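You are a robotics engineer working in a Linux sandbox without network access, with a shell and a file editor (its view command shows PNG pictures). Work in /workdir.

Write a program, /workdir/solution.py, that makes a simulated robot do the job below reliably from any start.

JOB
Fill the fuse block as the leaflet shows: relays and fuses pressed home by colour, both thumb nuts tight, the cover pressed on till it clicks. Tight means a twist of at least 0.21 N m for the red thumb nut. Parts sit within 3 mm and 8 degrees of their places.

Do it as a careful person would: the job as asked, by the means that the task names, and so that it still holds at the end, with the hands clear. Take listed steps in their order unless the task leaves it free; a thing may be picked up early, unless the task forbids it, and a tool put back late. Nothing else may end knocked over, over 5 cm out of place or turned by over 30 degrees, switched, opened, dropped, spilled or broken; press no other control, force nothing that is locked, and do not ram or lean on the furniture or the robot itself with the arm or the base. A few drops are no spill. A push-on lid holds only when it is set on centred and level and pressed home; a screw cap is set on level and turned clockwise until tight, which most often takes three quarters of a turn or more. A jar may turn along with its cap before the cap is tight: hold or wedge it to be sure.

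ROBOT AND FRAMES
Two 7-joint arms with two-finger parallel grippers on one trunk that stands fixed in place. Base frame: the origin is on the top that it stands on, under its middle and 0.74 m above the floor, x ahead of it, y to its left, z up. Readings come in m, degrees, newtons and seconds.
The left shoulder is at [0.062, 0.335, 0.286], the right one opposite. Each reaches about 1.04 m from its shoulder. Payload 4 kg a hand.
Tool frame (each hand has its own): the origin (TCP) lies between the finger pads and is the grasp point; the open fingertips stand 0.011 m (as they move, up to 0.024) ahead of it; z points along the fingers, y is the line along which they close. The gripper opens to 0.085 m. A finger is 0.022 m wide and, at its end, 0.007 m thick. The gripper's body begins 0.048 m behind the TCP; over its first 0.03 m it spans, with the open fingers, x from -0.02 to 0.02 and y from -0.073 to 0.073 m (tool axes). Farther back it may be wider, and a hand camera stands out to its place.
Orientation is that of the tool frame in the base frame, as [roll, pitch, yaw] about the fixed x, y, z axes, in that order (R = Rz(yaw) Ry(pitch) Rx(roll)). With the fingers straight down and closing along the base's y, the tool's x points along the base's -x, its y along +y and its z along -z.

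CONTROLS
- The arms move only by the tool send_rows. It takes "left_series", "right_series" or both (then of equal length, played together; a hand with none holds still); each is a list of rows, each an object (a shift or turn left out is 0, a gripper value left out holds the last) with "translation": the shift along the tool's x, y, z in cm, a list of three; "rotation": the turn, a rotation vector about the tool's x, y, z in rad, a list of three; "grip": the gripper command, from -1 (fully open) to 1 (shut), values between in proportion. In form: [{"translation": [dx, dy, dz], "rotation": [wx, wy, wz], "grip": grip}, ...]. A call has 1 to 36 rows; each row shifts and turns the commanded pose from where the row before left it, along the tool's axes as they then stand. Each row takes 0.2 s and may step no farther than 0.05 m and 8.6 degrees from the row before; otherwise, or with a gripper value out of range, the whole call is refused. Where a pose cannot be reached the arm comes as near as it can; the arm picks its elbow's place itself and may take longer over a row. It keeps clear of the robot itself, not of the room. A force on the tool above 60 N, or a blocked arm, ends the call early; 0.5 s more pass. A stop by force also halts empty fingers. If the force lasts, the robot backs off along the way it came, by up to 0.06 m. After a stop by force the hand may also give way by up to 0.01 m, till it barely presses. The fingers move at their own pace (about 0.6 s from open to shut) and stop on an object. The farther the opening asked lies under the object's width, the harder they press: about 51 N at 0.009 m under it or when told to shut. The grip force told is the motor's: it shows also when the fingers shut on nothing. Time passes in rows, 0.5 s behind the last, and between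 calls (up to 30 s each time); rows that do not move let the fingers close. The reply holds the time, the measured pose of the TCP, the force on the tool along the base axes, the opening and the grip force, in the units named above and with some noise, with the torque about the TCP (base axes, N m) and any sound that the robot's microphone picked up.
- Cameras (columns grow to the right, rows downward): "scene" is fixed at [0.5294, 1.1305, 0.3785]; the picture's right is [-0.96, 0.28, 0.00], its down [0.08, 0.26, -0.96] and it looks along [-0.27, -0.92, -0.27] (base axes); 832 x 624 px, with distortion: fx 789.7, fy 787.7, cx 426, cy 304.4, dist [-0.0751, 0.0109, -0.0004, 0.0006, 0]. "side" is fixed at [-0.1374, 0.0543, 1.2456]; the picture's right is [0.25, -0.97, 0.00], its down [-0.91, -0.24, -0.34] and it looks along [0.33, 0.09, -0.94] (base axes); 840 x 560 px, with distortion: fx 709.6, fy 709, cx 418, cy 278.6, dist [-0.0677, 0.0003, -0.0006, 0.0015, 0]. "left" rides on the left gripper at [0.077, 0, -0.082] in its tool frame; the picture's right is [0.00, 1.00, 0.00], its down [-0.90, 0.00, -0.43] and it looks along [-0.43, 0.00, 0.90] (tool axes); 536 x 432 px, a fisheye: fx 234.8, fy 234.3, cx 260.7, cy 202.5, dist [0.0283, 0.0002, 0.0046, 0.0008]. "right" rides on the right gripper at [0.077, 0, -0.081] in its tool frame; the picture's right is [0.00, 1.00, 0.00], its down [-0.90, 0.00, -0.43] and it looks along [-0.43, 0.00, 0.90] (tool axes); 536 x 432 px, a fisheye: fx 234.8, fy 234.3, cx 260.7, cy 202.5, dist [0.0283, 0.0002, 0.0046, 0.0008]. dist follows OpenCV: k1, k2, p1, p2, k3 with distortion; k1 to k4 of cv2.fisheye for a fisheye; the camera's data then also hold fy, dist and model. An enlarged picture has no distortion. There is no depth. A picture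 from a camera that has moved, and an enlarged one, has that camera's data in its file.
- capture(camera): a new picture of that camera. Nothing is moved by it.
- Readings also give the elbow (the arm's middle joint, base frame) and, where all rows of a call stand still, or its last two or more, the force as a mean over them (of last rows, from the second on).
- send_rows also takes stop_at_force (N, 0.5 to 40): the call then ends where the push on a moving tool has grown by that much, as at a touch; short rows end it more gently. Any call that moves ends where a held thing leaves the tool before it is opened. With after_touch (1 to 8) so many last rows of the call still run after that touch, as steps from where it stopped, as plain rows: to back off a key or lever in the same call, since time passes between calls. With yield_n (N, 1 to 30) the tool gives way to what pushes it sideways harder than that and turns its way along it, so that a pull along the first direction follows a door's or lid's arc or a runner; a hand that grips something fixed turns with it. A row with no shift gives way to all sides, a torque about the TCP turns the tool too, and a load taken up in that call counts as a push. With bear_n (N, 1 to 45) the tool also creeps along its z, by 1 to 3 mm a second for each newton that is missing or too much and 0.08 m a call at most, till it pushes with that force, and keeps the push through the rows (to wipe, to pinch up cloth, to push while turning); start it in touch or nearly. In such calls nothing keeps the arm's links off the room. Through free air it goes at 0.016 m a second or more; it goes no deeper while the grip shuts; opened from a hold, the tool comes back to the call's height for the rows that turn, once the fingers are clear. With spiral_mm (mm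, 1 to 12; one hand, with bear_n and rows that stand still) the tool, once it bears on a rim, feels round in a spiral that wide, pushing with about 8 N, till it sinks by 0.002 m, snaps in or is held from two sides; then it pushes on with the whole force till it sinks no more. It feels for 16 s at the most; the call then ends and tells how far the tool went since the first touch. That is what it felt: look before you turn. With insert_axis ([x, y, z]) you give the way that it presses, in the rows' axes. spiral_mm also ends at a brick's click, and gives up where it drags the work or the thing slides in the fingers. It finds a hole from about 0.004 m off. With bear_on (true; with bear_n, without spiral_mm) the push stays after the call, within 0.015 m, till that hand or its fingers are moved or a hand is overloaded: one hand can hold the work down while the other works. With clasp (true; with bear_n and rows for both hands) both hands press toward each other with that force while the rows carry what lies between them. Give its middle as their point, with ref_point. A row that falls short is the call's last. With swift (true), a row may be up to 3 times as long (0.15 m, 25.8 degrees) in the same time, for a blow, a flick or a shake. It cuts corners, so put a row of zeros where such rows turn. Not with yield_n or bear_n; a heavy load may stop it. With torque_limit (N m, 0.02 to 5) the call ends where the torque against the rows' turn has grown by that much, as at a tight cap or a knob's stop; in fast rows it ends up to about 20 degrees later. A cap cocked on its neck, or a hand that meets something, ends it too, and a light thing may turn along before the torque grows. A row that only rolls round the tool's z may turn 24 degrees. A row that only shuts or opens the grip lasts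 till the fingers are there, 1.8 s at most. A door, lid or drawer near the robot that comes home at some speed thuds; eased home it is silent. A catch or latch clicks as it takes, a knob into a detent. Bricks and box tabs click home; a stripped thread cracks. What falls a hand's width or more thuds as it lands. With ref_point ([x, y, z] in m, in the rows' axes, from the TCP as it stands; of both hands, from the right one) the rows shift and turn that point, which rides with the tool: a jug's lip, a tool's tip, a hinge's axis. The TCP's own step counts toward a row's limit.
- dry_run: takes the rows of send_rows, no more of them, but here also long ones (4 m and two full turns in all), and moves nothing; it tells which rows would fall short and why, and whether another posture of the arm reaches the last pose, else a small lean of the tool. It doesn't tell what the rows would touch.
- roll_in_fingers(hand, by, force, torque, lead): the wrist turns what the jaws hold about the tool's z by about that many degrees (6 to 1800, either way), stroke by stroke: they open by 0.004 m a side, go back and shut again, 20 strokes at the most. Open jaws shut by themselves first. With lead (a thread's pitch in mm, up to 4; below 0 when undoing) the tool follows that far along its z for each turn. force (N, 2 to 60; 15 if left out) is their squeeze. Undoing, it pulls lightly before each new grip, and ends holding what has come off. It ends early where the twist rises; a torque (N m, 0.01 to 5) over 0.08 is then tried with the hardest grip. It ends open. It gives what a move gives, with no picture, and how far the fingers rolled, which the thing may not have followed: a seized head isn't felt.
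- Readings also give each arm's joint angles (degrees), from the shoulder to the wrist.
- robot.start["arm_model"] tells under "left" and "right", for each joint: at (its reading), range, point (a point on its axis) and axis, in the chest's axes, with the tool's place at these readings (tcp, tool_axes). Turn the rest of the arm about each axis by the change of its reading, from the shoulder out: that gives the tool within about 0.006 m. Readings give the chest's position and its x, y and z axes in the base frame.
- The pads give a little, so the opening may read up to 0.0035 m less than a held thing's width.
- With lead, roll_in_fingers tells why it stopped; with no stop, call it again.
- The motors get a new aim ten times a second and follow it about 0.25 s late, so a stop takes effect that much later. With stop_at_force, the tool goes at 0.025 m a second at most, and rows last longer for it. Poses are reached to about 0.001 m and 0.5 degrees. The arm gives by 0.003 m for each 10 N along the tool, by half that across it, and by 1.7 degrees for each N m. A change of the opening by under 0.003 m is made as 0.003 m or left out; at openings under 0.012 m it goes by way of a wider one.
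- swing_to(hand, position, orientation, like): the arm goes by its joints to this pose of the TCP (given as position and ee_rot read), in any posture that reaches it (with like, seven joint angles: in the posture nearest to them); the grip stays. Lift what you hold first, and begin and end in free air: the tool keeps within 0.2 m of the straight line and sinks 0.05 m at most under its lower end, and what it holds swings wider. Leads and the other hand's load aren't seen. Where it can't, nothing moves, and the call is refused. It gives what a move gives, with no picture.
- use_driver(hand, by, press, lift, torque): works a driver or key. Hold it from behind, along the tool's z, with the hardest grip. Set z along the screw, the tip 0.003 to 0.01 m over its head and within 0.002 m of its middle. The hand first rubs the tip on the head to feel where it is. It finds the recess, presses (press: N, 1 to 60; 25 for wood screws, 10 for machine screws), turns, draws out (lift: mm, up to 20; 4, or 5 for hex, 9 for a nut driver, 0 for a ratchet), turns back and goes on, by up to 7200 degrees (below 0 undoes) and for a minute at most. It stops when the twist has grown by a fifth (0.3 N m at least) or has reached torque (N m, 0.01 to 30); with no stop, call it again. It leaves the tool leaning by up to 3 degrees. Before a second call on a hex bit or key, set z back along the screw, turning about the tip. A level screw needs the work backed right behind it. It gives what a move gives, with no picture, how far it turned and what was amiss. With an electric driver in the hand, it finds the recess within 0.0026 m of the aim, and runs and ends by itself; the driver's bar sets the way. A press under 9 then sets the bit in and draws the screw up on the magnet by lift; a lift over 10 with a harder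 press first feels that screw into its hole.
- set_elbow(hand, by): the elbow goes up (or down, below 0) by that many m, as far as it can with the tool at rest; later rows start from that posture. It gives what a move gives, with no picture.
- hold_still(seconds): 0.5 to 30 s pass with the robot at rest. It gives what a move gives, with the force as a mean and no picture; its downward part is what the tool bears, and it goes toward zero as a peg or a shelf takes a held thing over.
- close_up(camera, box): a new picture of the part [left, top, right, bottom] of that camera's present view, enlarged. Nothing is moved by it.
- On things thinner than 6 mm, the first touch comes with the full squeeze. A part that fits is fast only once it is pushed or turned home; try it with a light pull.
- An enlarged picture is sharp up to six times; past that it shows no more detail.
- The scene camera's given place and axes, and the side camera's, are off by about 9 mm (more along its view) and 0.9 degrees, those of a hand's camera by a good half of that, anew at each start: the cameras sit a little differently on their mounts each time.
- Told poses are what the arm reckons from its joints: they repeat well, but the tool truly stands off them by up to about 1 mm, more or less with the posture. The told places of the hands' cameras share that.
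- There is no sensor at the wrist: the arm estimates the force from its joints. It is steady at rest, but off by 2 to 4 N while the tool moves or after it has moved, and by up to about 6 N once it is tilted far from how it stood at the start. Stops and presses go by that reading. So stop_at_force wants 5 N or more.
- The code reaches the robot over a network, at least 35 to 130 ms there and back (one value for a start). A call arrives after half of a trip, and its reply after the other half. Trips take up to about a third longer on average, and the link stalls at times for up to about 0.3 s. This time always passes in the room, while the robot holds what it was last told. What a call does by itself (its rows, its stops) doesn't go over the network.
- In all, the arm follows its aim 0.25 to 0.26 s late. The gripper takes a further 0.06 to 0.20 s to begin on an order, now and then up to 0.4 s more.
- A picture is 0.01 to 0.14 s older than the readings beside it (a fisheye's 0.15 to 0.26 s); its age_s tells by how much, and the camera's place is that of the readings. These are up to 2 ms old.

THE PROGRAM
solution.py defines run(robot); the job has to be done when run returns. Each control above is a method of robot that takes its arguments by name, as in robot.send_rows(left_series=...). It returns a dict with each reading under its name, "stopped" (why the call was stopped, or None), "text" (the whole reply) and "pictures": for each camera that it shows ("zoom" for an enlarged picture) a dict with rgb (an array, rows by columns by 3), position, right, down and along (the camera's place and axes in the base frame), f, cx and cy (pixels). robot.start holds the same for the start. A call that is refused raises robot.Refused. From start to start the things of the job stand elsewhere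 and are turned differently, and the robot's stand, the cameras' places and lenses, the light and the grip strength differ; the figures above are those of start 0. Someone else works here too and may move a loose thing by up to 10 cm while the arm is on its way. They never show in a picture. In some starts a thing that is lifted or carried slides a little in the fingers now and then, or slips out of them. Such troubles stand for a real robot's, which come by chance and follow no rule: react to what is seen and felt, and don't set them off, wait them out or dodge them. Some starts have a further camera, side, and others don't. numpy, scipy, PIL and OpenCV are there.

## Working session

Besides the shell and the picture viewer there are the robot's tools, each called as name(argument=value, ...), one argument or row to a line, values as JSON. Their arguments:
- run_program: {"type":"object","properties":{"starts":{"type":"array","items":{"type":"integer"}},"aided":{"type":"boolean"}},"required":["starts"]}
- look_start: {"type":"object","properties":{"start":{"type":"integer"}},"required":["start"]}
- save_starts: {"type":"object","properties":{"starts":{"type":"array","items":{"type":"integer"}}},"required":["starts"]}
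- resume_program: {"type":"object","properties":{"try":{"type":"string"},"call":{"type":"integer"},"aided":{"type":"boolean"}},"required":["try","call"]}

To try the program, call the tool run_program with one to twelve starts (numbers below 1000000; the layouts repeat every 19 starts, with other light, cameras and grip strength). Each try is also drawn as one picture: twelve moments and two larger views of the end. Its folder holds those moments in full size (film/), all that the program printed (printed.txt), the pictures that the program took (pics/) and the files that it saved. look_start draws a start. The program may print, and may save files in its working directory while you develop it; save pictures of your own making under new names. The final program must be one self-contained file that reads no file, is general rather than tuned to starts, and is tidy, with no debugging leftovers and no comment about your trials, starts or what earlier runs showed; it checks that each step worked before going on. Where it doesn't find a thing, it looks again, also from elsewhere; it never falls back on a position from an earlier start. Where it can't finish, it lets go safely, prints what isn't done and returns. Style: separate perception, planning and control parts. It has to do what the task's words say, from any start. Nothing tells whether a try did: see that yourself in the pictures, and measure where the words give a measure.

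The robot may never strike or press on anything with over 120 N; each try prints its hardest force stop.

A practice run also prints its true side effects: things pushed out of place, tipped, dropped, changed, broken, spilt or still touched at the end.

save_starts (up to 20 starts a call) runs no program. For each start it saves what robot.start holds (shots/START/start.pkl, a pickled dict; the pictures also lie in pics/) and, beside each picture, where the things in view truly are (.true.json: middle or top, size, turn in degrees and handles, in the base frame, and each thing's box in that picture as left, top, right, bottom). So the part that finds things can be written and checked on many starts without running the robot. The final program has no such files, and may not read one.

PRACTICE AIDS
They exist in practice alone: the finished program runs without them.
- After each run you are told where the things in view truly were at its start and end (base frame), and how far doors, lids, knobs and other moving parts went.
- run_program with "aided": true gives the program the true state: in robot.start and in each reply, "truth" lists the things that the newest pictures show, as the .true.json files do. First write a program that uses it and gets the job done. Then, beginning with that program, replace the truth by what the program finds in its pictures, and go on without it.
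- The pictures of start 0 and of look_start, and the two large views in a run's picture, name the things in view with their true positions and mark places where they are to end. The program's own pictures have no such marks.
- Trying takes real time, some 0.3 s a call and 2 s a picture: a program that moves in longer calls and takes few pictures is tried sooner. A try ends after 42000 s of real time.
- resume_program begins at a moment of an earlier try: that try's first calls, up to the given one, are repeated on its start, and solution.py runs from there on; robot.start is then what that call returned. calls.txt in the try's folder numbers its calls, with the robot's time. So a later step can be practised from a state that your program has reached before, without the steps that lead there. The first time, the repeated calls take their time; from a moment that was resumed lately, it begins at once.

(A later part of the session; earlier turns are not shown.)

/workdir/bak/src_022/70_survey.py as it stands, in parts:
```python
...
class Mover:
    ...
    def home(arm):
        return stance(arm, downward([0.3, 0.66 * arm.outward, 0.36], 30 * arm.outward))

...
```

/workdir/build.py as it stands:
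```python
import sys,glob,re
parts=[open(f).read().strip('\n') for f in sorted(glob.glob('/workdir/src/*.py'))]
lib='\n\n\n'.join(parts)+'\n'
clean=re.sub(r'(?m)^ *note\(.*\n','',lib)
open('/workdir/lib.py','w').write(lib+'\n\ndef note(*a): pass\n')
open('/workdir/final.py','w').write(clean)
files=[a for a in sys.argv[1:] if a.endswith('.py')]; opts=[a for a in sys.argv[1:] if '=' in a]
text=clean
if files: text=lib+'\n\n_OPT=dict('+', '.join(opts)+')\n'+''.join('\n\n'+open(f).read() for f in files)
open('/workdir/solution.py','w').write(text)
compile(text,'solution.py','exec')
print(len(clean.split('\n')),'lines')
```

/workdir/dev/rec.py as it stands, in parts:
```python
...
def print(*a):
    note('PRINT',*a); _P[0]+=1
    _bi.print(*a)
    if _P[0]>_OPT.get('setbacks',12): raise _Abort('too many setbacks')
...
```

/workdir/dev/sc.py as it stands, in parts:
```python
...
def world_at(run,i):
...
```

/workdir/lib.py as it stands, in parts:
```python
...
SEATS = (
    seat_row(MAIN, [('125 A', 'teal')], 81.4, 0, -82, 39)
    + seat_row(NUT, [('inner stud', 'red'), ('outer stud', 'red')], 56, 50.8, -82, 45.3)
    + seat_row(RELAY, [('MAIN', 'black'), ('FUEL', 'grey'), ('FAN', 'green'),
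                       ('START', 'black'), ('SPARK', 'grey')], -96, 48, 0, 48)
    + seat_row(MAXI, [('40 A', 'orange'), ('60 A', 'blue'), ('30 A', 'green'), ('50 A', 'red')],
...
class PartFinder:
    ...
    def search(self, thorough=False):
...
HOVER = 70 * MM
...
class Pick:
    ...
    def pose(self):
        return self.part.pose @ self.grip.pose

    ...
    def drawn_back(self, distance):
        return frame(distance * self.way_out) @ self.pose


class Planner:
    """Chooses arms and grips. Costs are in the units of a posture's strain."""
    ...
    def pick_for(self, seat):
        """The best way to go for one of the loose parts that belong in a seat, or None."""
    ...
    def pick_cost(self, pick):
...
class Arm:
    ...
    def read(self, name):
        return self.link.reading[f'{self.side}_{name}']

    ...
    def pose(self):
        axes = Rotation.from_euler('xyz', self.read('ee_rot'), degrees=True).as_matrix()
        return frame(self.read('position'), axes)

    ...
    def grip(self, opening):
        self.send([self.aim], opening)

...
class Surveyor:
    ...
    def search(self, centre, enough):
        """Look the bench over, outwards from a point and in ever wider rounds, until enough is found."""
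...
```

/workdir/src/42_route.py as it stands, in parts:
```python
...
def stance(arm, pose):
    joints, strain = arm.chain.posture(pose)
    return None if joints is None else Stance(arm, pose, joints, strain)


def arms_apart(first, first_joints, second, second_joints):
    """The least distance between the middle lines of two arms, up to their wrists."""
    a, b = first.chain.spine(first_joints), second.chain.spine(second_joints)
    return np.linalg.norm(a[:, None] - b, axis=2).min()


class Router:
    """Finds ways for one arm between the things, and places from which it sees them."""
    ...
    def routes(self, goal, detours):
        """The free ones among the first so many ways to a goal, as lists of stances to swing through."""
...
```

View /tmp/v.png

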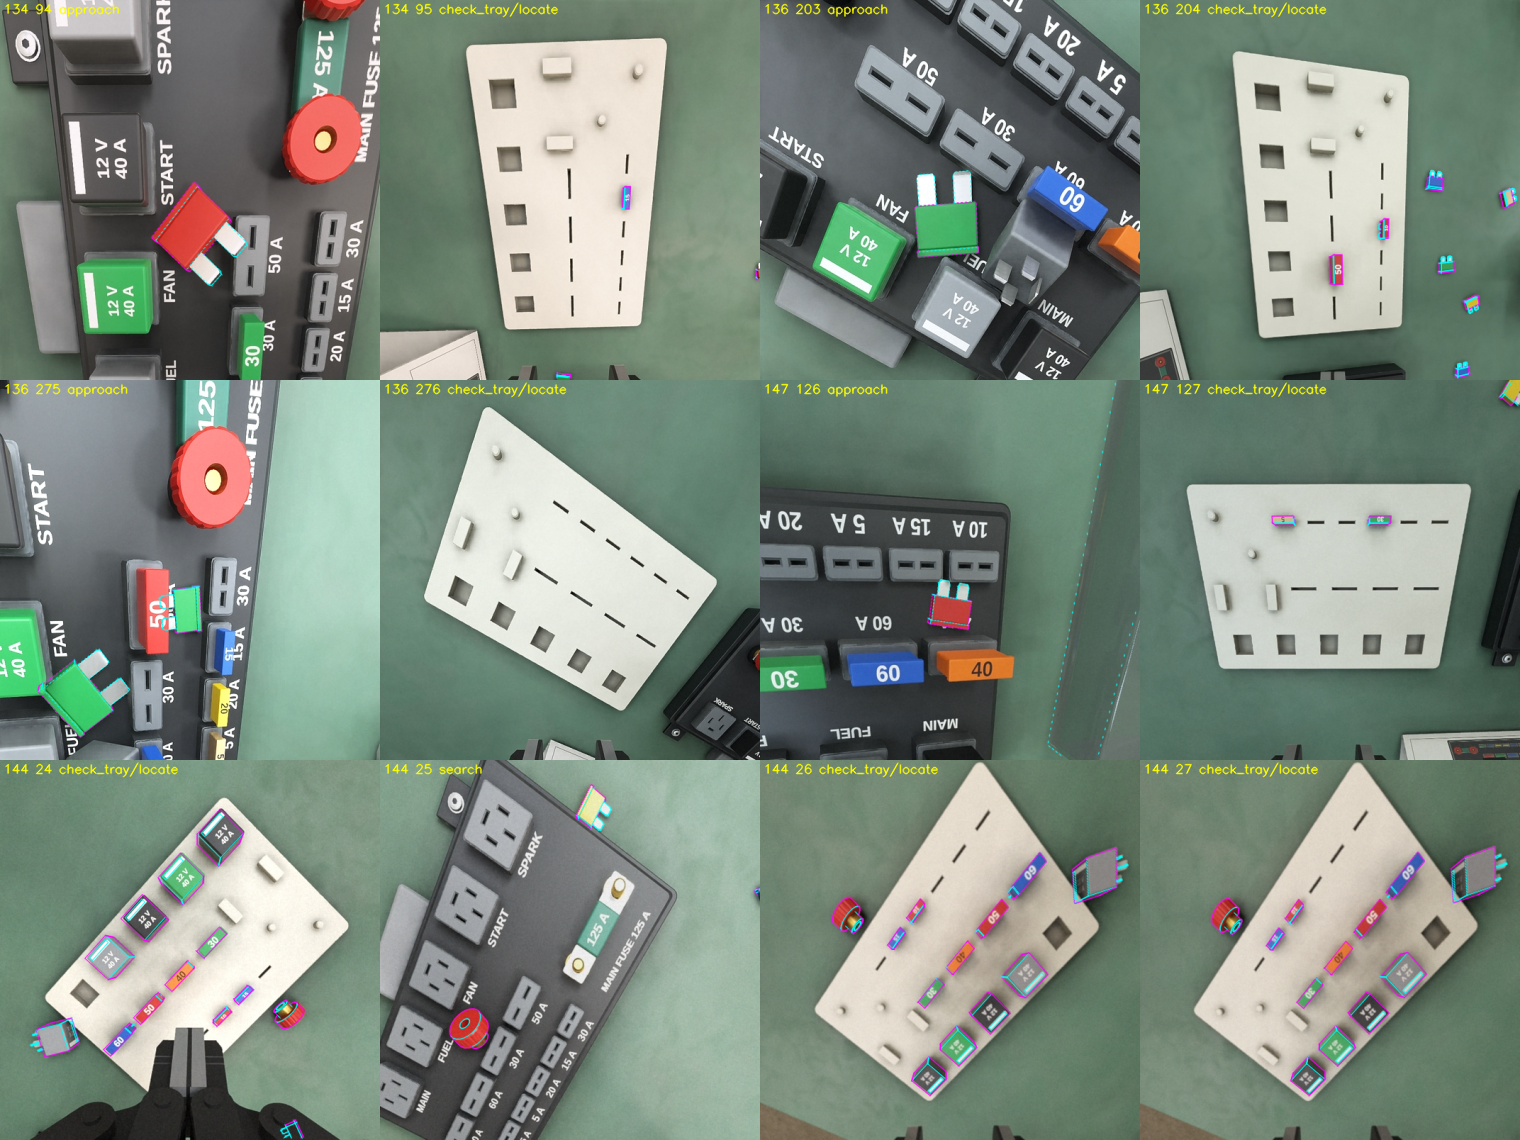

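```bash
cd /workdir && cat src/42_route.py; ./py - <<'E'
from dev.sc import *
L,R,sc,d=world_at('041_start144',27)
P=Planner((L,R),sc); pick=P.pick_for(SEATS[1]); print(pick.arm.side,pick.purpose,pick.grip.cost,P.pick_cost(pick))
g=stance(pick.arm,pick.drawn_back(HOVER)); print(g.joints,g.strain,pick.pose[:3,2])
put(R,R.joints,pick.grip.opening)
ro=Router(sc); print(next(ro.routes(g,40),None))
put(L,L.home.joints,0.04); print(next(ro.routes(g,40),None))
print(arms_apart(R,g.joints,L,L.home.joints))
E
```

```text
# ======================================================================================
# Planning: room to move, routes and places to look from
# ======================================================================================

def room(moving, bodies, enough=0.03):
    """The least distance from some bodies to others, but no more than enough."""
    least = enough
    for pair in itertools.product(moving, bodies):
        (first, first_pose), (second, second_pose) = pair
        apart = np.linalg.norm(carry(first_pose, first.middle) - carry(second_pose, second.middle))
        if apart > first.radius + second.radius + least:
            continue
        for (shape, pose), (other, other_pose) in (pair, pair[::-1]):
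            points = carry(invert(other_pose) @ pose, shape.skeleton)
            near = np.all((points > other.bounds[0] - least) & (points < other.bounds[1] + least), 1)
            if near.any():
                least = min(least, other.distances(points[near]).min())
    return least


def lowest(bodies):
    return min(carry(pose, shape.corners)[:, 2].min() for shape, pose in bodies)


def tipped(heading, lean):
    """The turn that tips fingers which point down towards a heading."""
    return turn('z', heading) @ turn('y', -lean) @ turn('z', -heading)


@dataclass
class Stance:
    """A tool pose with the posture that one arm takes for it."""
    arm: 'Arm'
    pose: np.ndarray
    joints: np.ndarray
    strain: float

    @property
    def travel(self):
        return np.abs(self.joints - self.arm.joints).max()


def stance(arm, pose):
    joints, strain = arm.chain.posture(pose)
    return None if joints is None else Stance(arm, pose, joints, strain)


def arms_apart(first, first_joints, second, second_joints):
    """The least distance between the middle lines of two arms, up to their wrists."""
    a, b = first.chain.spine(first_joints), second.chain.spine(second_joints)
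    return np.linalg.norm(a[:, None] - b, axis=2).min()


class Router:
    """Finds ways for one arm between the things, and places from which it sees them."""
    MARGIN = 22 * MM

    def __init__(self, scene):
        self.scene = scene

    def room_at(self, arm, pose, joints, heed_partner=True):
        bodies, partner = self.scene.bodies(), arm.partner
        least = lowest(arm.bodies(pose))
        if heed_partner:
            bodies = bodies + partner.bodies(partner.pose)
            least = min(least, arms_apart(arm, joints, partner, partner.joints) - 0.1)
        return min(least, room(arm.bodies(pose), bodies))

    def routes(self, goal, detours):
        """The free ones among the first so many ways to a goal, as lists of stances to swing through."""
        arm = goal.arm
        ends = Stance(arm, arm.pose, arm.joints, 0), goal
        rooms = [self.room_at(arm, end.pose, end.joints) for end in ends]

        def is_free(joints):
            pose = arm.chain.forward(joints)[0]
            margins = [least - 0.3 * abs(least) + 0.05 * gap_between(pose, end.pose)[0] for least, end in zip(rooms, ends)]
            return self.room_at(arm, pose, joints) >= min(self.MARGIN, *margins)

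        for detour in itertools.islice(self.detours(*ends), detours if rooms[1] > 2 * MM else 0):
            pieces = list(itertools.pairwise([ends[0], *detour, goal]))
            if all(detour) and all(is_free(joints) for a, b in pieces for joints in steps(a.joints, b.joints, 3)):
                yield [leg for a, b in pieces for leg in self.legs(a, b)]

    @staticmethod
    def detours(start, goal):
        """Lists of stances to go by, from none to far-fetched ones; None stands for one out of reach."""
        arm, chance = goal.arm, np.random.default_rng(0)

        def raised(pose, height):
            return stance(arm, shift(z=max(height - pose[2, 3], 0.03)) @ pose)

        yield []
        for height in (0.22, 0.34):
            yield [raised(between(start.pose, goal.pose, 0.5), height)]
            yield [raised(start.pose, height)]
            yield [raised(goal.pose, height)]
            yield [raised(start.pose, height), raised(goal.pose, height)]
        while True:
            spot = chance.uniform([0.25, -0.1, 0.2], [0.55, 0.6, 0.5]) * [1, arm.outward, 1]
            aside = stance(arm, downward(spot, chance.uniform(-120, 120)))
            yield [aside]
            yield [stance(arm, backed(start.pose, 0.08)), aside, stance(arm, backed(goal.pose, 0.08))]

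    @staticmethod
    def legs(start, end):
        """Split a swing until the tool stays near the straight line in each piece."""
        chain = end.arm.chain
        joints = (start.joints + end.joints) / 2
        middle = Stance(end.arm, chain.forward(joints)[0], joints, 0)
        ends = np.array([start.pose[:3, 3], end.pose[:3, 3]])
        if np.linalg.norm(middle.pose[:3, 3] - ends.mean(0)) < 0.12 and middle.pose[2, 3] > ends[:, 2].min() - 0.03:
            return [end]
        return Router.legs(start, middle) + Router.legs(middle, end)

    def viewpoints(self, arms, target, distance, cost=None):
        """Stances from which a camera sees the target from that far, the handiest first."""
        options = []
        for arm, yaw, lean, slant in itertools.product(arms, range(0, 360, 30), (0, 18, -18, 36), (20, 0)):
            away = target - arm.chain.shoulder
            pose = tipped(np.degrees(np.arctan2(away[1], away[0])), lean) @ downward((0, 0, 0), yaw)
            sight = (pose @ turn('y', -slant))[:3, 2]
            pose[:3, 3] = target - distance * sight - carry(pose, NOMINAL_MOUNT[:3, 3])
            option = stance(arm, pose)
            if option and option.strain < 9:
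                total = option.strain + option.travel / 40 + 8 * (1 + sight[2]) + (cost(pose, sight) if cost else 0)
                options.append((total, len(options), option))
        for _, _, option in sorted(options):
            eye = carry(option.pose, NOMINAL_MOUNT[:3, 3])
            if (lowest(option.arm.bodies(option.pose)) > 0.09
                    and self.room_at(option.arm, option.pose, option.joints, False) >= self.MARGIN
                    and not hidden(target[None] + 0.02 * UP, eye, self.scene.fixtures).any()):
                yield option


def steps(start, end, stride):
    """Evenly spaced postures after start, up to end."""
    return np.linspace(start, end, int(np.abs(end - start).max() // stride) + 2)[1:]
right pass 10.460280736246093 29.54478133820998
[81.87 66.25  0.02 32.75 27.64 92.87 66.42] 3.6466782172812295 [ 0.43 -0.25 -0.87]
None
None
0.08756987496684975
```

```bash
cd /workdir && ./py - <<'E'
import glob,re
for f in sorted(glob.glob('runs/0[23][0-9]_start*/log.txt')):
    L=open(f).read().split('\n')
    for i,l in enumerate(L):
        if 'PRINT' in l and ('slipped' in l or 'left the tool' in l):
            sh=[x for x in L[:i] if ' shut ' in x]
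            if not sh: continue
            nxt=[x for x in L[i:] if 'pick_for' in x][:1]
            prv=[x for x in L[:i] if 'pick_for' in x][-1:]
            g=lambda x:re.search(r'at (\[.*?\])',x[0])[1] if x else None
            print(f[5:17],l.split('PRINT')[1][:22],'calls',int(l.split()[0][1:])-int(sh[-1].split()[0][1:]),'dt',int(l.split()[1][1:])-int(sh[-1].split()[1][1:]),g(prv),'->',g(nxt))
E
```

```text
022_start39/  red blade fuse (10 A) calls 5 dt 13 [0.21  0.04  0.003] -> [0.414 0.101 0.006]
027_start66/  grey relay (FUEL): th calls 5 dt 13 [0.365 0.024 0.014] -> [ 0.291 -0.049  0.014]
027_start66/  black relay (START):  calls 2 dt 10 [ 0.293 -0.265  0.014] -> [ 0.304 -0.15   0.012]
030_start82/  red thumb nut (outer  calls 1 dt 2 [ 0.124 -0.204  0.009] -> [ 0.116 -0.2    0.014]
030_start85/  green relay (FAN): th calls 2 dt 10 [ 0.377 -0.141  0.014] -> [ 0.464 -0.235  0.014]
030_start85/  blue blade fuse (15 A calls 1 dt 1 [ 0.132 -0.108  0.024] -> [0.2   0.084 0.003]
031_start100  yellow blade fuse (20 calls 10 dt 32 [ 0.298 -0.028  0.024] -> [0.199 0.016 0.031]
031_start96/  green maxi fuse (30 A calls 2 dt 4 [ 0.342 -0.144  0.029] -> [ 0.47  -0.037  0.004]
032_start100  yellow blade fuse (20 calls 4 dt 10 [ 0.294 -0.025  0.03 ] -> None
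034_start100  yellow blade fuse (20 calls 19 dt 34 [ 0.298 -0.028  0.024] -> None
035_start100  yellow blade fuse (20 calls 24 dt 33 [ 0.298 -0.028  0.024] -> None
037_start102  green relay (FAN): th calls 2 dt 4 [ 0.383 -0.12   0.03 ] -> [0.456 0.205 0.012]
037_start107  black relay (MAIN): t calls 1 dt 1 [ 0.383 -0.073  0.03 ] -> [ 0.383 -0.168  0.03 ]
037_start107  black cover (top): th calls 1 dt 2 [0.288 0.581 0.065] -> None
037_start111  green maxi fuse (30 A calls 3 dt 8 [ 0.338 -0.117  0.029] -> [0.379 0.076 0.011]
037_start119  green blade fuse (30  calls 1 dt 1 [ 0.269 -0.026  0.024] -> [ 0.27  -0.026  0.023]
038_start120  black relay (MAIN): t calls 1 dt 2 [ 0.332 -0.122  0.03 ] -> [ 0.395 -0.27   0.014]
038_start120  grey relay (FUEL): th calls 2 dt 5 [ 0.333 -0.074  0.03 ] -> [ 0.392 -0.032  0.014]
038_start123  red thumb nut (inner  calls 4 dt 11 [ 0.256 -0.163  0.027] -> [ 0.15  -0.267  0.009]
038_start130  grey relay (FUEL): th calls 1 dt 1 [ 0.394 -0.042  0.03 ] -> [0.224 0.105 0.014]
```

```bash
cd /workdir && python build.py dev/rec.py setbacks=20 tmax=4500 && cp -r src bak/src_048 && cat > dev/audit.py <<'E'
"""summary of dev runs: ./py dev/audit.py 048"""
import glob,re,sys
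for f in sorted(glob.glob(f'runs/{sys.argv[1]}_start*/log.txt')):
    t=open(f).read(); L=t.split('\n')
    snaps=len(re.findall(r'heard:.*(?:snap|click)',t)); tight=re.findall(r'fingers rolled: (\d+)[^\n]*rose to the torque',t)
    F=[float(x) for x in re.findall(r'  press \d+ \[.*?\] \[.*, (-?[\d.]+)\]',t)]
    tops=len(re.findall(r'  press 5 ',t))
    print(f[9:17],'snaps',snaps,'tight',len(tight),'maxF %.0f'%max(F,default=0),'top presses',tops,'refused',t.count('REFUSED'),'thud',t.count('thud'),'TRACE',t.count('TRACE'),L[-2].split(' ',3)[-1])
E
```

```text
2711 lines
```

run_program(
  starts=[162,163,164,165,166,167,168,169,170,171,172,173],
  aided=true,
)

```text
start 162: the program ran to its end; ended at 1762 s after 784 calls; force stops 0; side effects: none; picture: runs/048_start162/film.png
truly, at the start (base frame, m): main fuse middle [0.345, -0.176, 0.028], turned -95.0 degrees; black plug-in relay middle [0.402, -0.097, 0.025], turned -95.0 degrees; grey plug-in relay middle [0.426, 0.09, 0.014], turned -61.0 degrees; green plug-in relay middle [0.398, -0.144, 0.025], turned -95.0 degrees; black plug-in relay middle [0.394, -0.192, 0.025], turned -95.0 degrees; grey plug-in relay middle [0.406, -0.049, 0.025], turned -95.0 degrees; orange maxi fuse middle [0.345, -0.076, 0.023], turned -95.0 degrees; blue maxi fuse middle [0.222, 0.209, 0.004], turned -167.0 degrees; green maxi fuse middle [0.342, -0.118, 0.023], turned -95.0 degrees; red maxi fuse middle [0.349, -0.034, 0.023], turned -95.0 degrees; red blade fuse middle [0.13, 0.004, 0.002], turned -43.0 degrees; blue blade fuse middle [0.172, 0.094, 0.002], turned 169.0 degrees; beige blade fuse middle [0.105, -0.052, 0.002], turned 160.0 degrees; yellow blade fuse middle [0.141, 0.214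, 0.002], turned 6.0 degrees; blue blade fuse middle [0.287, -0.099, 0.021], turned -95.0 degrees; green blade fuse middle [0.164, -0.052, 0.002], turned 163.0 degrees
truly, at the end (base frame, m): main fuse middle [0.277, 0.159, 0.045], turned -90.0 degrees; black plug-in relay middle [0.359, 0.336, 0.055], turned -90.0 degrees; grey plug-in relay middle [0.359, 0.144, 0.055], turned -90.0 degrees; green plug-in relay middle [0.359, 0.24, 0.055], turned -90.0 degrees; black plug-in relay middle [0.359, 0.192, 0.055], turned -90.0 degrees; grey plug-in relay middle [0.359, 0.288, 0.055], turned -90.0 degrees; orange maxi fuse middle [0.3, 0.343, 0.054], turned -90.0 degrees; blue maxi fuse middle [0.3, 0.304, 0.054], turned 90.0 degrees; green maxi fuse middle [0.3, 0.265, 0.054], turned -90.0 degrees; red maxi fuse middle [0.3, 0.226, 0.054], turned -90.0 degrees; red blade fuse middle [0.263, 0.349, 0.046], turned 90.0 degrees; blue blade fuse middle [0.263, 0.245, 0.046], turned 90.0 degrees; beige blade fuse middle [0.263, 0.297, 0.046], turned 90.0 degrees; yellow blade fuse middle [0.263, 0.271, 0.046], turned 90.0 degrees; blue blade fuse middle [0.263, 0.323, 0.046], turned -90.0 degrees; green blade fuse middle [0.263, 0.219, 0.046], turned 90.0 degrees
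red thumb nut (inner stud): the red thumb nut is no longer where it was
beige blade fuse (5 A): there is no way to drag the beige blade fuse clear
The fuse block is filled and covered.

start 163: the program ran to its end; ended at 1544 s after 693 calls; force stops 0; side effects: none; picture: runs/048_start163/film.png
truly, at the start (base frame, m): main fuse middle [0.348, -0.204, 0.028], turned -103.0 degrees; black plug-in relay middle [0.415, -0.133, 0.025], turned -103.0 degrees; grey plug-in relay middle [0.44, 0.018, 0.014], turned 76.0 degrees; green plug-in relay middle [0.405, -0.18, 0.025], turned -103.0 degrees; black plug-in relay middle [0.394, -0.227, 0.025], turned -103.0 degrees; grey plug-in relay middle [0.426, -0.086, 0.025], turned -103.0 degrees; orange maxi fuse middle [0.362, -0.105, 0.023], turned -103.0 degrees; blue maxi fuse middle [0.38, -0.023, 0.023], turned -103.0 degrees; green maxi fuse middle [0.353, -0.146, 0.023], turned -103.0 degrees; red maxi fuse middle [0.371, -0.064, 0.023], turned -103.0 degrees; red blade fuse middle [0.308, -0.091, 0.021], turned -103.0 degrees; blue blade fuse middle [0.175, 0.066, 0.002], turned 64.0 degrees; beige blade fuse middle [0.079, -0.096, 0.002], turned -22.0 degrees; yellow blade fuse middle [0.316, 0.094, 0.002], turned 88.0 degrees; blue blade fuse middle [0.301, -0.12, 0.021], turned -103.0 degrees; green blade fuse middle [0.172, -0.018, 0.002], turned -34.0 degrees
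truly, at the end (base frame, m): main fuse middle [0.276, 0.158, 0.045], turned -90.0 degrees; black plug-in relay middle [0.359, 0.336, 0.055], turned -90.0 degrees; grey plug-in relay middle [0.359, 0.144, 0.055], turned -90.0 degrees; green plug-in relay middle [0.359, 0.24, 0.055], turned -90.0 degrees; black plug-in relay middle [0.359, 0.192, 0.055], turned -90.0 degrees; grey plug-in relay middle [0.359, 0.288, 0.055], turned -90.0 degrees; orange maxi fuse middle [0.3, 0.343, 0.054], turned 90.0 degrees; blue maxi fuse middle [0.3, 0.304, 0.054], turned -90.0 degrees; green maxi fuse middle [0.3, 0.265, 0.054], turned -90.0 degrees; red maxi fuse middle [0.3, 0.226, 0.054], turned -90.0 degrees; red blade fuse middle [0.263, 0.349, 0.046], turned -90.0 degrees; blue blade fuse middle [0.263, 0.245, 0.046], turned 90.0 degrees; beige blade fuse middle [0.263, 0.297, 0.046], turned 90.0 degrees; yellow blade fuse middle [0.263, 0.271, 0.046], turned 90.0 degrees; blue blade fuse middle [0.263, 0.323, 0.046], turned -90.0 degrees; green blade fuse middle [0.263, 0.219, 0.046], turned 90.0 degrees
The fuse block is filled and covered.

start 164: the program ran to its end; ended at 1567 s after 745 calls; force stops 0; side effects: none; picture: runs/048_start164/film.png
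truly, at the start (base frame, m): main fuse middle [0.333, -0.156, 0.028], turned -90.0 degrees; black plug-in relay middle [0.383, -0.072, 0.025], turned -90.0 degrees; grey plug-in relay middle [0.447, 0.037, 0.014], turned -147.0 degrees; green plug-in relay middle [0.383, -0.12, 0.025], turned -90.0 degrees; black plug-in relay middle [0.383, -0.168, 0.025], turned -90.0 degrees; grey plug-in relay middle [0.383, -0.024, 0.025], turned -90.0 degrees; orange maxi fuse middle [0.325, -0.056, 0.023], turned -90.0 degrees; blue maxi fuse middle [0.325, 0.028, 0.023], turned -90.0 degrees; green maxi fuse middle [0.325, -0.098, 0.023], turned -90.0 degrees; red maxi fuse middle [0.325, -0.014, 0.023], turned -90.0 degrees; red blade fuse middle [0.175, 0.065, 0.002], turned 168.0 degrees; blue blade fuse middle [0.196, 0.203, 0.002], turned 85.0 degrees; beige blade fuse middle [0.1, 0.008, 0.002], turned 75.0 degrees; yellow blade fuse middle [0.224, 0.156, 0.002], turned 15.0 degrees; blue blade fuse middle [0.176, 0.015, 0.002], turned -159.0 degrees; green blade fuse middle [0.269, -0.026, 0.021], turned -90.0 degrees
truly, at the end (base frame, m): main fuse middle [0.277, 0.159, 0.045], turned -90.0 degrees; black plug-in relay middle [0.359, 0.336, 0.055], turned -90.0 degrees; grey plug-in relay middle [0.359, 0.144, 0.055], turned -90.0 degrees; green plug-in relay middle [0.359, 0.24, 0.055], turned -90.0 degrees; black plug-in relay middle [0.359, 0.192, 0.055], turned -90.0 degrees; grey plug-in relay middle [0.359, 0.288, 0.055], turned -90.0 degrees; orange maxi fuse middle [0.3, 0.343, 0.054], turned -90.0 degrees; blue maxi fuse middle [0.3, 0.304, 0.054], turned -90.0 degrees; green maxi fuse middle [0.3, 0.265, 0.054], turned -90.0 degrees; red maxi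 fuse middle [0.3, 0.226, 0.054], turned -90.0 degrees; red blade fuse middle [0.263, 0.349, 0.047], turned 90.0 degrees; blue blade fuse middle [0.263, 0.245, 0.046], turned 90.0 degrees; beige blade fuse middle [0.263, 0.297, 0.046], turned 90.0 degrees; yellow blade fuse middle [0.263, 0.271, 0.046], turned 90.0 degrees; blue blade fuse middle [0.263, 0.323, 0.046], turned 90.0 degrees; green blade fuse middle [0.263, 0.219, 0.046], turned -90.0 degrees
black cover (top): the black cover has slipped out of the left hand
The fuse block is filled and covered.

start 165: the program ran to its end; ended at 1828 s after 795 calls; force stops 0; side effects: none; picture: runs/048_start165/film.png
truly, at the start (base frame, m): main fuse middle [0.333, -0.456, 0.028], turned -90.0 degrees; black plug-in relay middle [0.383, -0.372, 0.025], turned -90.0 degrees; grey plug-in relay middle [0.442, -0.262, 0.014], turned 61.0 degrees; green plug-in relay middle [0.383, -0.42, 0.025], turned -90.0 degrees; black plug-in relay middle [0.469, -0.547, 0.014], turned 25.0 degrees; grey plug-in relay middle [0.383, -0.324, 0.025], turned -90.0 degrees; orange maxi fuse middle [0.325, -0.356, 0.023], turned -90.0 degrees; blue maxi fuse middle [0.325, -0.272, 0.023], turned -90.0 degrees; green maxi fuse middle [0.325, -0.398, 0.023], turned -90.0 degrees; red maxi fuse middle [0.325, -0.314, 0.023], turned -90.0 degrees; red blade fuse middle [0.135, -0.297, 0.002], turned -164.0 degrees; blue blade fuse middle [0.165, -0.185, 0.002], turned 45.0 degrees; beige blade fuse middle [0.269, -0.413, 0.021], turned -90.0 degrees; yellow blade fuse middle [0.219, -0.269, 0.002], turned 60.0 degrees; blue blade fuse middle [0.19, -0.408, 0.002], turned 112.0 degrees; green blade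 fuse middle [0.129, -0.246, 0.002], turned 28.0 degrees
truly, at the end (base frame, m): main fuse middle [0.277, -0.142, 0.045], turned -90.0 degrees; black plug-in relay middle [0.359, 0.036, 0.055], turned -90.0 degrees; grey plug-in relay middle [0.359, -0.156, 0.055], turned -90.0 degrees; green plug-in relay middle [0.359, -0.06, 0.055], turned -90.0 degrees; black plug-in relay middle [0.359, -0.108, 0.055], turned -90.0 degrees; grey plug-in relay middle [0.359, -0.012, 0.056], turned -90.0 degrees; orange maxi fuse middle [0.3, 0.043, 0.054], turned -90.0 degrees; blue maxi fuse middle [0.3, 0.004, 0.054], turned -90.0 degrees; green maxi fuse middle [0.3, -0.035, 0.054], turned 90.0 degrees; red maxi fuse middle [0.3, -0.074, 0.054], turned -90.0 degrees; red blade fuse middle [0.263, 0.049, 0.046], turned 90.0 degrees; blue blade fuse middle [0.263, 0.023, 0.046], turned 90.0 degrees; beige blade fuse middle [0.263, -0.003, 0.046], turned 90.0 degrees; yellow blade fuse middle [0.263, -0.029, 0.046], turned 90.0 degrees; blue blade fuse middle [0.263, -0.055, 0.046], turned 90.0 degrees; green blade fuse middle [0.263, -0.081, 0.046], turned 90.0 degrees
The fuse block is filled and covered.

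start 166: the program ran to its end; ended at 1785 s after 823 calls; force stops 0; side effects: none; picture: runs/048_start166/film.png
truly, at the start (base frame, m): main fuse middle [0.333, -0.156, 0.028], turned -90.0 degrees; black plug-in relay middle [0.383, -0.072, 0.025], turned -90.0 degrees; grey plug-in relay middle [0.476, -0.036, 0.014], turned 162.0 degrees; green plug-in relay middle [0.383, -0.12, 0.025], turned -90.0 degrees; black plug-in relay middle [0.311, -0.241, 0.014], turned 24.0 degrees; grey plug-in relay middle [0.383, -0.024, 0.025], turned -90.0 degrees; orange maxi fuse middle [0.325, -0.056, 0.023], turned -90.0 degrees; blue maxi fuse middle [0.348, 0.082, 0.004], turned -77.0 degrees; green maxi fuse middle [0.325, -0.098, 0.023], turned -90.0 degrees; red maxi fuse middle [0.325, -0.014, 0.023], turned -90.0 degrees; red blade fuse middle [0.15, 0.065, 0.002], turned -156.0 degrees; blue blade fuse middle [0.118, 0.185, 0.002], turned 9.0 degrees; beige blade fuse middle [0.269, -0.113, 0.021], turned -90.0 degrees; yellow blade fuse middle [0.211, 0.09, 0.002], turned -25.0 degrees; blue blade fuse middle [0.099, 0.027, 0.002], turned 31.0 degrees; green blade fuse middle [0.269, -0.026, 0.021], turned -90.0 degrees
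truly, at the end (base frame, m): main fuse middle [0.276, 0.158, 0.045], turned -90.0 degrees; black plug-in relay middle [0.359, 0.336, 0.055], turned -90.0 degrees; grey plug-in relay middle [0.359, 0.144, 0.055], turned -90.0 degrees; green plug-in relay middle [0.359, 0.24, 0.055], turned -91.0 degrees; black plug-in relay middle [0.359, 0.192, 0.055], turned -90.0 degrees; grey plug-in relay middle [0.359, 0.288, 0.055], turned -90.0 degrees; orange maxi fuse middle [0.3, 0.343, 0.054], turned -90.0 degrees; blue maxi fuse middle [0.3, 0.304, 0.054], turned 90.0 degrees; green maxi fuse middle [0.3, 0.265, 0.054], turned -90.0 degrees; red maxi fuse middle [0.3, 0.226, 0.054], turned -90.0 degrees; red blade fuse middle [0.263, 0.349, 0.046], turned 90.0 degrees; blue blade fuse middle [0.263, 0.323, 0.047], turned -90.0 degrees; beige blade fuse middle [0.263, 0.297, 0.046], turned -90.0 degrees; yellow blade fuse middle [0.263, 0.271, 0.046], turned 90.0 degrees; blue blade fuse middle [0.263, 0.245, 0.046], turned 90.0 degrees; green blade fuse middle [0.263, 0.219, 0.046], turned -90.0 degrees
black relay (START): the black relay is no longer where it was
black cover (top): the left arm was stopped: stopped (left hand): the held thing left the tool; the commanded pose is now the measured one
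The fuse block is filled and covered.

start 167: the program ran to its end; ended at 1844 s after 796 calls; force stops 0; side effects: none; picture: runs/048_start167/film.png
truly, at the start (base frame, m): main fuse middle [0.333, -0.556, 0.028], turned -90.0 degrees; black plug-in relay middle [0.442, -0.468, 0.014], turned -111.0 degrees; grey plug-in relay middle [0.478, -0.377, 0.014], turned 17.0 degrees; green plug-in relay middle [0.383, -0.52, 0.025], turned -90.0 degrees; black plug-in relay middle [0.383, -0.568, 0.025], turned -90.0 degrees; grey plug-in relay middle [0.383, -0.424, 0.025], turned -90.0 degrees; orange maxi fuse middle [0.325, -0.456, 0.023], turned -90.0 degrees; blue maxi fuse middle [0.328, -0.316, 0.004], turned -161.0 degrees; green maxi fuse middle [0.325, -0.498, 0.023], turned -90.0 degrees; red maxi fuse middle [0.325, -0.414, 0.023], turned -90.0 degrees; red blade fuse middle [0.269, -0.455, 0.021], turned -90.0 degrees; blue blade fuse middle [0.169, -0.311, 0.002], turned 129.0 degrees; beige blade fuse middle [0.269, -0.513, 0.021], turned -90.0 degrees; yellow blade fuse middle [0.224, -0.306, 0.002], turned -106.0 degrees; blue blade fuse middle [0.117, -0.411, 0.002], turned -21.0 degrees; green blade fuse middle [0.269, -0.426, 0.021], turned -90.0 degrees
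truly, at the end (base frame, m): main fuse middle [0.277, -0.242, 0.045], turned 90.0 degrees; black plug-in relay middle [0.359, -0.208, 0.055], turned -90.0 degrees; grey plug-in relay middle [0.359, -0.256, 0.055], turned -91.0 degrees; green plug-in relay middle [0.359, -0.16, 0.055], turned -90.0 degrees; black plug-in relay middle [0.359, -0.064, 0.055], turned -90.0 degrees; grey plug-in relay middle [0.359, -0.112, 0.055], turned -90.0 degrees; orange maxi fuse middle [0.3, -0.057, 0.054], turned -90.0 degrees; blue maxi fuse middle [0.3, -0.096, 0.054], turned 90.0 degrees; green maxi fuse middle [0.3, -0.135, 0.054], turned -90.0 degrees; red maxi fuse middle [0.3, -0.174, 0.054], turned 90.0 degrees; red blade fuse middle [0.263, -0.051, 0.046], turned 90.0 degrees; blue blade fuse middle [0.263, -0.077, 0.046], turned 90.0 degrees; beige blade fuse middle [0.263, -0.103, 0.046], turned 90.0 degrees; yellow blade fuse middle [0.263, -0.129, 0.046], turned 90.0 degrees; blue blade fuse middle [0.263, -0.155, 0.046], turned -90.0 degrees; green blade fuse middle [0.263, -0.181, 0.046], turned 90.0 degrees
yellow blade fuse (20 A): the yellow blade fuse is no longer where it was
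blue blade fuse (15 A): the part is not where it seemed to be
The fuse block is filled and covered.

start 168: the program ran to its end; ended at 1708 s after 779 calls; force stops 0; side effects: none; picture: runs/048_start168/film.png
truly, at the start (base frame, m): main fuse middle [0.349, -0.175, 0.028], turned -88.0 degrees; black plug-in relay middle [0.396, -0.09, 0.025], turned -88.0 degrees; grey plug-in relay middle [0.219, 0.104, 0.014], turned -169.0 degrees; green plug-in relay middle [0.397, -0.137, 0.025], turned -88.0 degrees; black plug-in relay middle [0.399, -0.185, 0.025], turned -88.0 degrees; grey plug-in relay middle [0.394, -0.042, 0.025], turned -88.0 degrees; orange maxi fuse middle [0.337, -0.076, 0.023], turned -88.0 degrees; blue maxi fuse middle [0.209, 0.173, 0.004], turned -146.0 degrees; green maxi fuse middle [0.339, -0.118, 0.023], turned -88.0 degrees; red maxi fuse middle [0.335, -0.034, 0.023], turned -88.0 degrees; red blade fuse middle [0.288, 0.082, 0.002], turned -65.0 degrees; blue blade fuse middle [0.143, -0.012, 0.002], turned -5.0 degrees; beige blade fuse middle [0.152, -0.119, 0.002], turned -163.0 degrees; yellow blade fuse middle [0.167, 0.084, 0.002], turned 127.0 degrees; blue blade fuse middle [0.103, 0.086, 0.002], turned -81.0 degrees; green blade fuse middle [0.28, -0.048, 0.021], turned -88.0 degrees
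truly, at the end (base frame, m): main fuse middle [0.277, 0.159, 0.045], turned -90.0 degrees; black plug-in relay middle [0.359, 0.336, 0.055], turned -90.0 degrees; grey plug-in relay middle [0.359, 0.144, 0.055], turned -90.0 degrees; green plug-in relay middle [0.359, 0.24, 0.055], turned -90.0 degrees; black plug-in relay middle [0.359, 0.192, 0.055], turned -90.0 degrees; grey plug-in relay middle [0.359, 0.288, 0.055], turned -90.0 degrees; orange maxi fuse middle [0.3, 0.343, 0.054], turned -90.0 degrees; blue maxi fuse middle [0.3, 0.304, 0.054], turned 90.0 degrees; green maxi fuse middle [0.3, 0.265, 0.054], turned -90.0 degrees; red maxi fuse middle [0.3, 0.226, 0.054], turned -90.0 degrees; red blade fuse middle [0.263, 0.349, 0.046], turned 90.0 degrees; blue blade fuse middle [0.263, 0.245, 0.046], turned 90.0 degrees; beige blade fuse middle [0.263, 0.297, 0.046], turned 90.0 degrees; yellow blade fuse middle [0.263, 0.271, 0.046], turned 90.0 degrees; blue blade fuse middle [0.263, 0.323, 0.046], turned 90.0 degrees; green blade fuse middle [0.263, 0.219, 0.046], turned -90.0 degrees
red thumb nut (inner stud): the red thumb nut is no longer where it was
The fuse block is filled and covered.

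start 169: the program ran to its end; ended at 1585 s after 715 calls; force stops 0; side effects: none; picture: runs/048_start169/film.png
truly, at the start (base frame, m): main fuse middle [0.333, -0.156, 0.028], turned -90.0 degrees; black plug-in relay middle [0.536, 0.019, 0.014], turned 65.0 degrees; grey plug-in relay middle [0.383, 0.024, 0.025], turned -90.0 degrees; green plug-in relay middle [0.483, -0.1, 0.014], turned -104.0 degrees; black plug-in relay middle [0.594, -0.06, 0.014], turned -64.0 degrees; grey plug-in relay middle [0.465, -0.028, 0.014], turned -5.0 degrees; orange maxi fuse middle [0.325, -0.056, 0.023], turned -90.0 degrees; blue maxi fuse middle [0.321, 0.079, 0.004], turned -108.0 degrees; green maxi fuse middle [0.325, -0.098, 0.023], turned -90.0 degrees; red maxi fuse middle [0.325, -0.014, 0.023], turned -90.0 degrees; red blade fuse middle [0.269, -0.055, 0.021], turned -90.0 degrees; blue blade fuse middle [0.109, 0.086, 0.002], turned -161.0 degrees; beige blade fuse middle [0.269, -0.113, 0.021], turned -90.0 degrees; yellow blade fuse middle [0.269, 0.003, 0.021], turned -90.0 degrees; blue blade fuse middle [0.269, -0.084, 0.021], turned -90.0 degrees; green blade fuse middle [0.269, -0.026, 0.021], turned -90.0 degrees
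truly, at the end (base frame, m): main fuse middle [0.277, 0.159, 0.045], turned -90.0 degrees; black plug-in relay middle [0.359, 0.336, 0.055], turned -90.0 degrees; grey plug-in relay middle [0.359, 0.288, 0.055], turned -90.0 degrees; green plug-in relay middle [0.359, 0.24, 0.056], turned -90.0 degrees; black plug-in relay middle [0.359, 0.192, 0.055], turned -90.0 degrees; grey plug-in relay middle [0.359, 0.144, 0.055], turned -90.0 degrees; orange maxi fuse middle [0.3, 0.343, 0.054], turned -90.0 degrees; blue maxi fuse middle [0.3, 0.304, 0.054], turned 90.0 degrees; green maxi fuse middle [0.3, 0.265, 0.054], turned -90.0 degrees; red maxi fuse middle [0.3, 0.226, 0.054], turned -90.0 degrees; red blade fuse middle [0.263, 0.349, 0.046], turned -90.0 degrees; blue blade fuse middle [0.263, 0.245, 0.046], turned -90.0 degrees; beige blade fuse middle [0.263, 0.297, 0.046], turned -90.0 degrees; yellow blade fuse middle [0.263, 0.271, 0.046], turned -90.0 degrees; blue blade fuse middle [0.263, 0.323, 0.046], turned -90.0 degrees; green blade fuse middle [0.263, 0.219, 0.046], turned -90.0 degrees
The fuse block is filled and covered.

start 170: the program ran to its end; ended at 1717 s after 783 calls; force stops 0; side effects: none; picture: runs/048_start170/film.png
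truly, at the start (base frame, m): main fuse middle [0.283, -0.156, 0.028], turned -90.0 degrees; black plug-in relay middle [0.499, -0.075, 0.014], turned 79.0 degrees; grey plug-in relay middle [0.416, 0.097, 0.014], turned 121.0 degrees; green plug-in relay middle [0.333, -0.12, 0.025], turned -90.0 degrees; black plug-in relay middle [0.437, -0.088, 0.014], turned 94.0 degrees; grey plug-in relay middle [0.409, -0.025, 0.014], turned -79.0 degrees; orange maxi fuse middle [0.275, -0.056, 0.023], turned -90.0 degrees; blue maxi fuse middle [0.275, 0.076, 0.004], turned -4.0 degrees; green maxi fuse middle [0.275, -0.098, 0.023], turned -90.0 degrees; red maxi fuse middle [0.275, -0.014, 0.023], turned -90.0 degrees; red blade fuse middle [0.219, -0.055, 0.021], turned -90.0 degrees; blue blade fuse middle [0.138, 0.182, 0.002], turned 65.0 degrees; beige blade fuse middle [0.219, -0.113, 0.021], turned -90.0 degrees; yellow blade fuse middle [0.134, -0.049, 0.002], turned 3.0 degrees; blue blade fuse middle [0.219, -0.084, 0.021], turned -90.0 degrees; green blade fuse middle [0.219, -0.026, 0.021], turned -90.0 degrees
truly, at the end (base frame, m): main fuse middle [0.227, 0.159, 0.045], turned -90.0 degrees; black plug-in relay middle [0.309, 0.336, 0.055], turned -90.0 degrees; grey plug-in relay middle [0.309, 0.288, 0.055], turned -90.0 degrees; green plug-in relay middle [0.309, 0.24, 0.055], turned -90.0 degrees; black plug-in relay middle [0.309, 0.192, 0.055], turned -90.0 degrees; grey plug-in relay middle [0.309, 0.144, 0.055], turned -90.0 degrees; orange maxi fuse middle [0.25, 0.343, 0.054], turned -90.0 degrees; blue maxi fuse middle [0.25, 0.304, 0.054], turned 90.0 degrees; green maxi fuse middle [0.25, 0.265, 0.054], turned -90.0 degrees; red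 maxi fuse middle [0.25, 0.226, 0.054], turned -90.0 degrees; red blade fuse middle [0.213, 0.349, 0.046], turned -90.0 degrees; blue blade fuse middle [0.213, 0.245, 0.046], turned 90.0 degrees; beige blade fuse middle [0.213, 0.297, 0.046], turned 90.0 degrees; yellow blade fuse middle [0.213, 0.271, 0.046], turned 90.0 degrees; blue blade fuse middle [0.213, 0.323, 0.046], turned -90.0 degrees; green blade fuse middle [0.213, 0.219, 0.046], turned -90.0 degrees
The fuse block is filled and covered.

start 171: the program ran to its end; ended at 1633 s after 778 calls; force stops 0; side effects: none; picture: runs/048_start171/film.png
truly, at the start (base frame, m): main fuse middle [0.333, -0.206, 0.028], turned -90.0 degrees; black plug-in relay middle [0.383, -0.122, 0.025], turned -90.0 degrees; grey plug-in relay middle [0.434, 0.095, 0.014], turned -30.0 degrees; green plug-in relay middle [0.383, -0.17, 0.025], turned -90.0 degrees; black plug-in relay middle [0.418, -0.257, 0.017], turned -6.0 degrees; grey plug-in relay middle [0.383, -0.074, 0.025], turned -90.0 degrees; orange maxi fuse middle [0.325, -0.106, 0.023], turned -90.0 degrees; blue maxi fuse middle [0.325, -0.022, 0.023], turned -90.0 degrees; green maxi fuse middle [0.325, -0.148, 0.023], turned -90.0 degrees; red maxi fuse middle [0.325, -0.064, 0.023], turned -90.0 degrees; red blade fuse middle [0.207, -0.046, 0.002], turned -175.0 degrees; blue blade fuse middle [0.16, 0.002, 0.002], turned -151.0 degrees; beige blade fuse middle [0.129, -0.184, 0.002], turned 120.0 degrees; yellow blade fuse middle [0.132, 0.126, 0.002], turned 179.0 degrees; blue blade fuse middle [0.099, -0.113, 0.002], turned -117.0 degrees; green blade fuse middle [0.205, -0.124, 0.002], turned 143.0 degrees
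truly, at the end (base frame, m): main fuse middle [0.277, 0.109, 0.045], turned -90.0 degrees; black plug-in relay middle [0.359, 0.286, 0.055], turned -90.0 degrees; grey plug-in relay middle [0.359, 0.094, 0.055], turned -90.0 degrees; green plug-in relay middle [0.359, 0.19, 0.055], turned -90.0 degrees; black plug-in relay middle [0.359, 0.142, 0.055], turned -90.0 degrees; grey plug-in relay middle [0.359, 0.238, 0.055], turned -90.0 degrees; orange maxi fuse middle [0.3, 0.293, 0.054], turned -90.0 degrees; blue maxi fuse middle [0.3, 0.254, 0.054], turned -90.0 degrees; green maxi fuse middle [0.3, 0.215, 0.054], turned -90.0 degrees; red maxi fuse middle [0.3, 0.176, 0.054], turned -90.0 degrees; red blade fuse middle [0.263, 0.299, 0.046], turned 90.0 degrees; blue blade fuse middle [0.263, 0.273, 0.046], turned 90.0 degrees; beige blade fuse middle [0.263, 0.247, 0.046], turned 90.0 degrees; yellow blade fuse middle [0.263, 0.221, 0.046], turned 90.0 degrees; blue blade fuse middle [0.263, 0.195, 0.046], turned 90.0 degrees; green blade fuse middle [0.263, 0.169, 0.046], turned 90.0 degrees
The fuse block is filled and covered.

start 172: the program ran to its end; ended at 1600 s after 731 calls; force stops 0; side effects: none; picture: runs/048_start172/film.png
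truly, at the start (base frame, m): main fuse middle [0.352, -0.202, 0.028], turned -89.0 degrees; black plug-in relay middle [0.4, -0.118, 0.025], turned -89.0 degrees; grey plug-in relay middle [0.398, -0.022, 0.025], turned -89.0 degrees; green plug-in relay middle [0.401, -0.165, 0.025], turned -89.0 degrees; black plug-in relay middle [0.402, -0.213, 0.025], turned -89.0 degrees; grey plug-in relay middle [0.399, -0.07, 0.025], turned -89.0 degrees; orange maxi fuse middle [0.342, -0.103, 0.023], turned -89.0 degrees; blue maxi fuse middle [0.34, -0.019, 0.023], turned -89.0 degrees; green maxi fuse middle [0.343, -0.144, 0.023], turned -89.0 degrees; red maxi fuse middle [0.341, -0.061, 0.023], turned -89.0 degrees; red blade fuse middle [0.112, -0.057, 0.002], turned -159.0 degrees; blue blade fuse middle [0.189, 0.123, 0.002], turned 91.0 degrees; beige blade fuse middle [0.083, -0.129, 0.002], turned 154.0 degrees; yellow blade fuse middle [0.138, 0.133, 0.002], turned -146.0 degrees; blue blade fuse middle [0.286, -0.131, 0.021], turned -89.0 degrees; green blade fuse middle [0.354, 0.097, 0.002], turned -8.0 degrees
truly, at the end (base frame, m): main fuse middle [0.277, 0.158, 0.045], turned -90.0 degrees; black plug-in relay middle [0.359, 0.336, 0.055], turned -90.0 degrees; grey plug-in relay middle [0.359, 0.288, 0.056], turned -90.0 degrees; green plug-in relay middle [0.359, 0.24, 0.055], turned -90.0 degrees; black plug-in relay middle [0.359, 0.192, 0.055], turned -90.0 degrees; grey plug-in relay middle [0.359, 0.144, 0.056], turned -90.0 degrees; orange maxi fuse middle [0.3, 0.343, 0.054], turned 90.0 degrees; blue maxi fuse middle [0.3, 0.304, 0.054], turned -90.0 degrees; green maxi fuse middle [0.3, 0.265, 0.054], turned -90.0 degrees; red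 maxi fuse middle [0.3, 0.226, 0.054], turned -90.0 degrees; red blade fuse middle [0.263, 0.349, 0.046], turned 90.0 degrees; blue blade fuse middle [0.263, 0.245, 0.047], turned 90.0 degrees; beige blade fuse middle [0.263, 0.297, 0.046], turned 90.0 degrees; yellow blade fuse middle [0.263, 0.271, 0.047], turned 90.0 degrees; blue blade fuse middle [0.263, 0.323, 0.046], turned -90.0 degrees; green blade fuse middle [0.263, 0.219, 0.046], turned 90.0 degrees
The fuse block is filled and covered.

start 173: the program ran to its end; ended at 1557 s after 734 calls; force stops 0; side effects: none; picture: runs/048_start173/film.png
truly, at the start (base frame, m): main fuse middle [0.385, -0.223, 0.028], turned -85.0 degrees; black plug-in relay middle [0.428, -0.135, 0.025], turned -85.0 degrees; grey plug-in relay middle [0.419, -0.04, 0.025], turned -85.0 degrees; green plug-in relay middle [0.432, -0.183, 0.025], turned -85.0 degrees; black plug-in relay middle [0.436, -0.231, 0.025], turned -85.0 degrees; grey plug-in relay middle [0.424, -0.087, 0.025], turned -85.0 degrees; orange maxi fuse middle [0.369, -0.124, 0.023], turned -85.0 degrees; blue maxi fuse middle [0.361, -0.041, 0.023], turned -85.0 degrees; green maxi fuse middle [0.372, -0.166, 0.023], turned -85.0 degrees; red maxi fuse middle [0.365, -0.082, 0.023], turned -85.0 degrees; red blade fuse middle [0.09, -0.051, 0.002], turned -125.0 degrees; blue blade fuse middle [0.367, 0.041, 0.002], turned -41.0 degrees; beige blade fuse middle [0.318, -0.186, 0.021], turned -85.0 degrees; yellow blade fuse middle [0.277, 0.037, 0.002], turned -15.0 degrees; blue blade fuse middle [0.121, -0.101, 0.002], turned 174.0 degrees; green blade fuse middle [0.128, 0.075, 0.002], turned -57.0 degrees
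truly, at the end (base frame, m): main fuse middle [0.277, 0.109, 0.045], turned -90.0 degrees; black plug-in relay middle [0.359, 0.286, 0.055], turned -91.0 degrees; grey plug-in relay middle [0.359, 0.238, 0.055], turned -90.0 degrees; green plug-in relay middle [0.359, 0.19, 0.055], turned -91.0 degrees; black plug-in relay middle [0.359, 0.142, 0.055], turned -90.0 degrees; grey plug-in relay middle [0.359, 0.094, 0.055], turned -90.0 degrees; orange maxi fuse middle [0.3, 0.293, 0.054], turned -90.0 degrees; blue maxi fuse middle [0.3, 0.254, 0.054], turned -90.0 degrees; green maxi fuse middle [0.3, 0.215, 0.054], turned -90.0 degrees; red maxi fuse middle [0.3, 0.176, 0.054], turned -90.0 degrees; red blade fuse middle [0.263, 0.299, 0.046], turned 90.0 degrees; blue blade fuse middle [0.263, 0.195, 0.046], turned 90.0 degrees; beige blade fuse middle [0.263, 0.247, 0.046], turned -90.0 degrees; yellow blade fuse middle [0.263, 0.221, 0.046], turned 90.0 degrees; blue blade fuse middle [0.263, 0.273, 0.046], turned 90.0 degrees; green blade fuse middle [0.263, 0.169, 0.046], turned 90.0 degrees
The fuse block is filled and covered.
```

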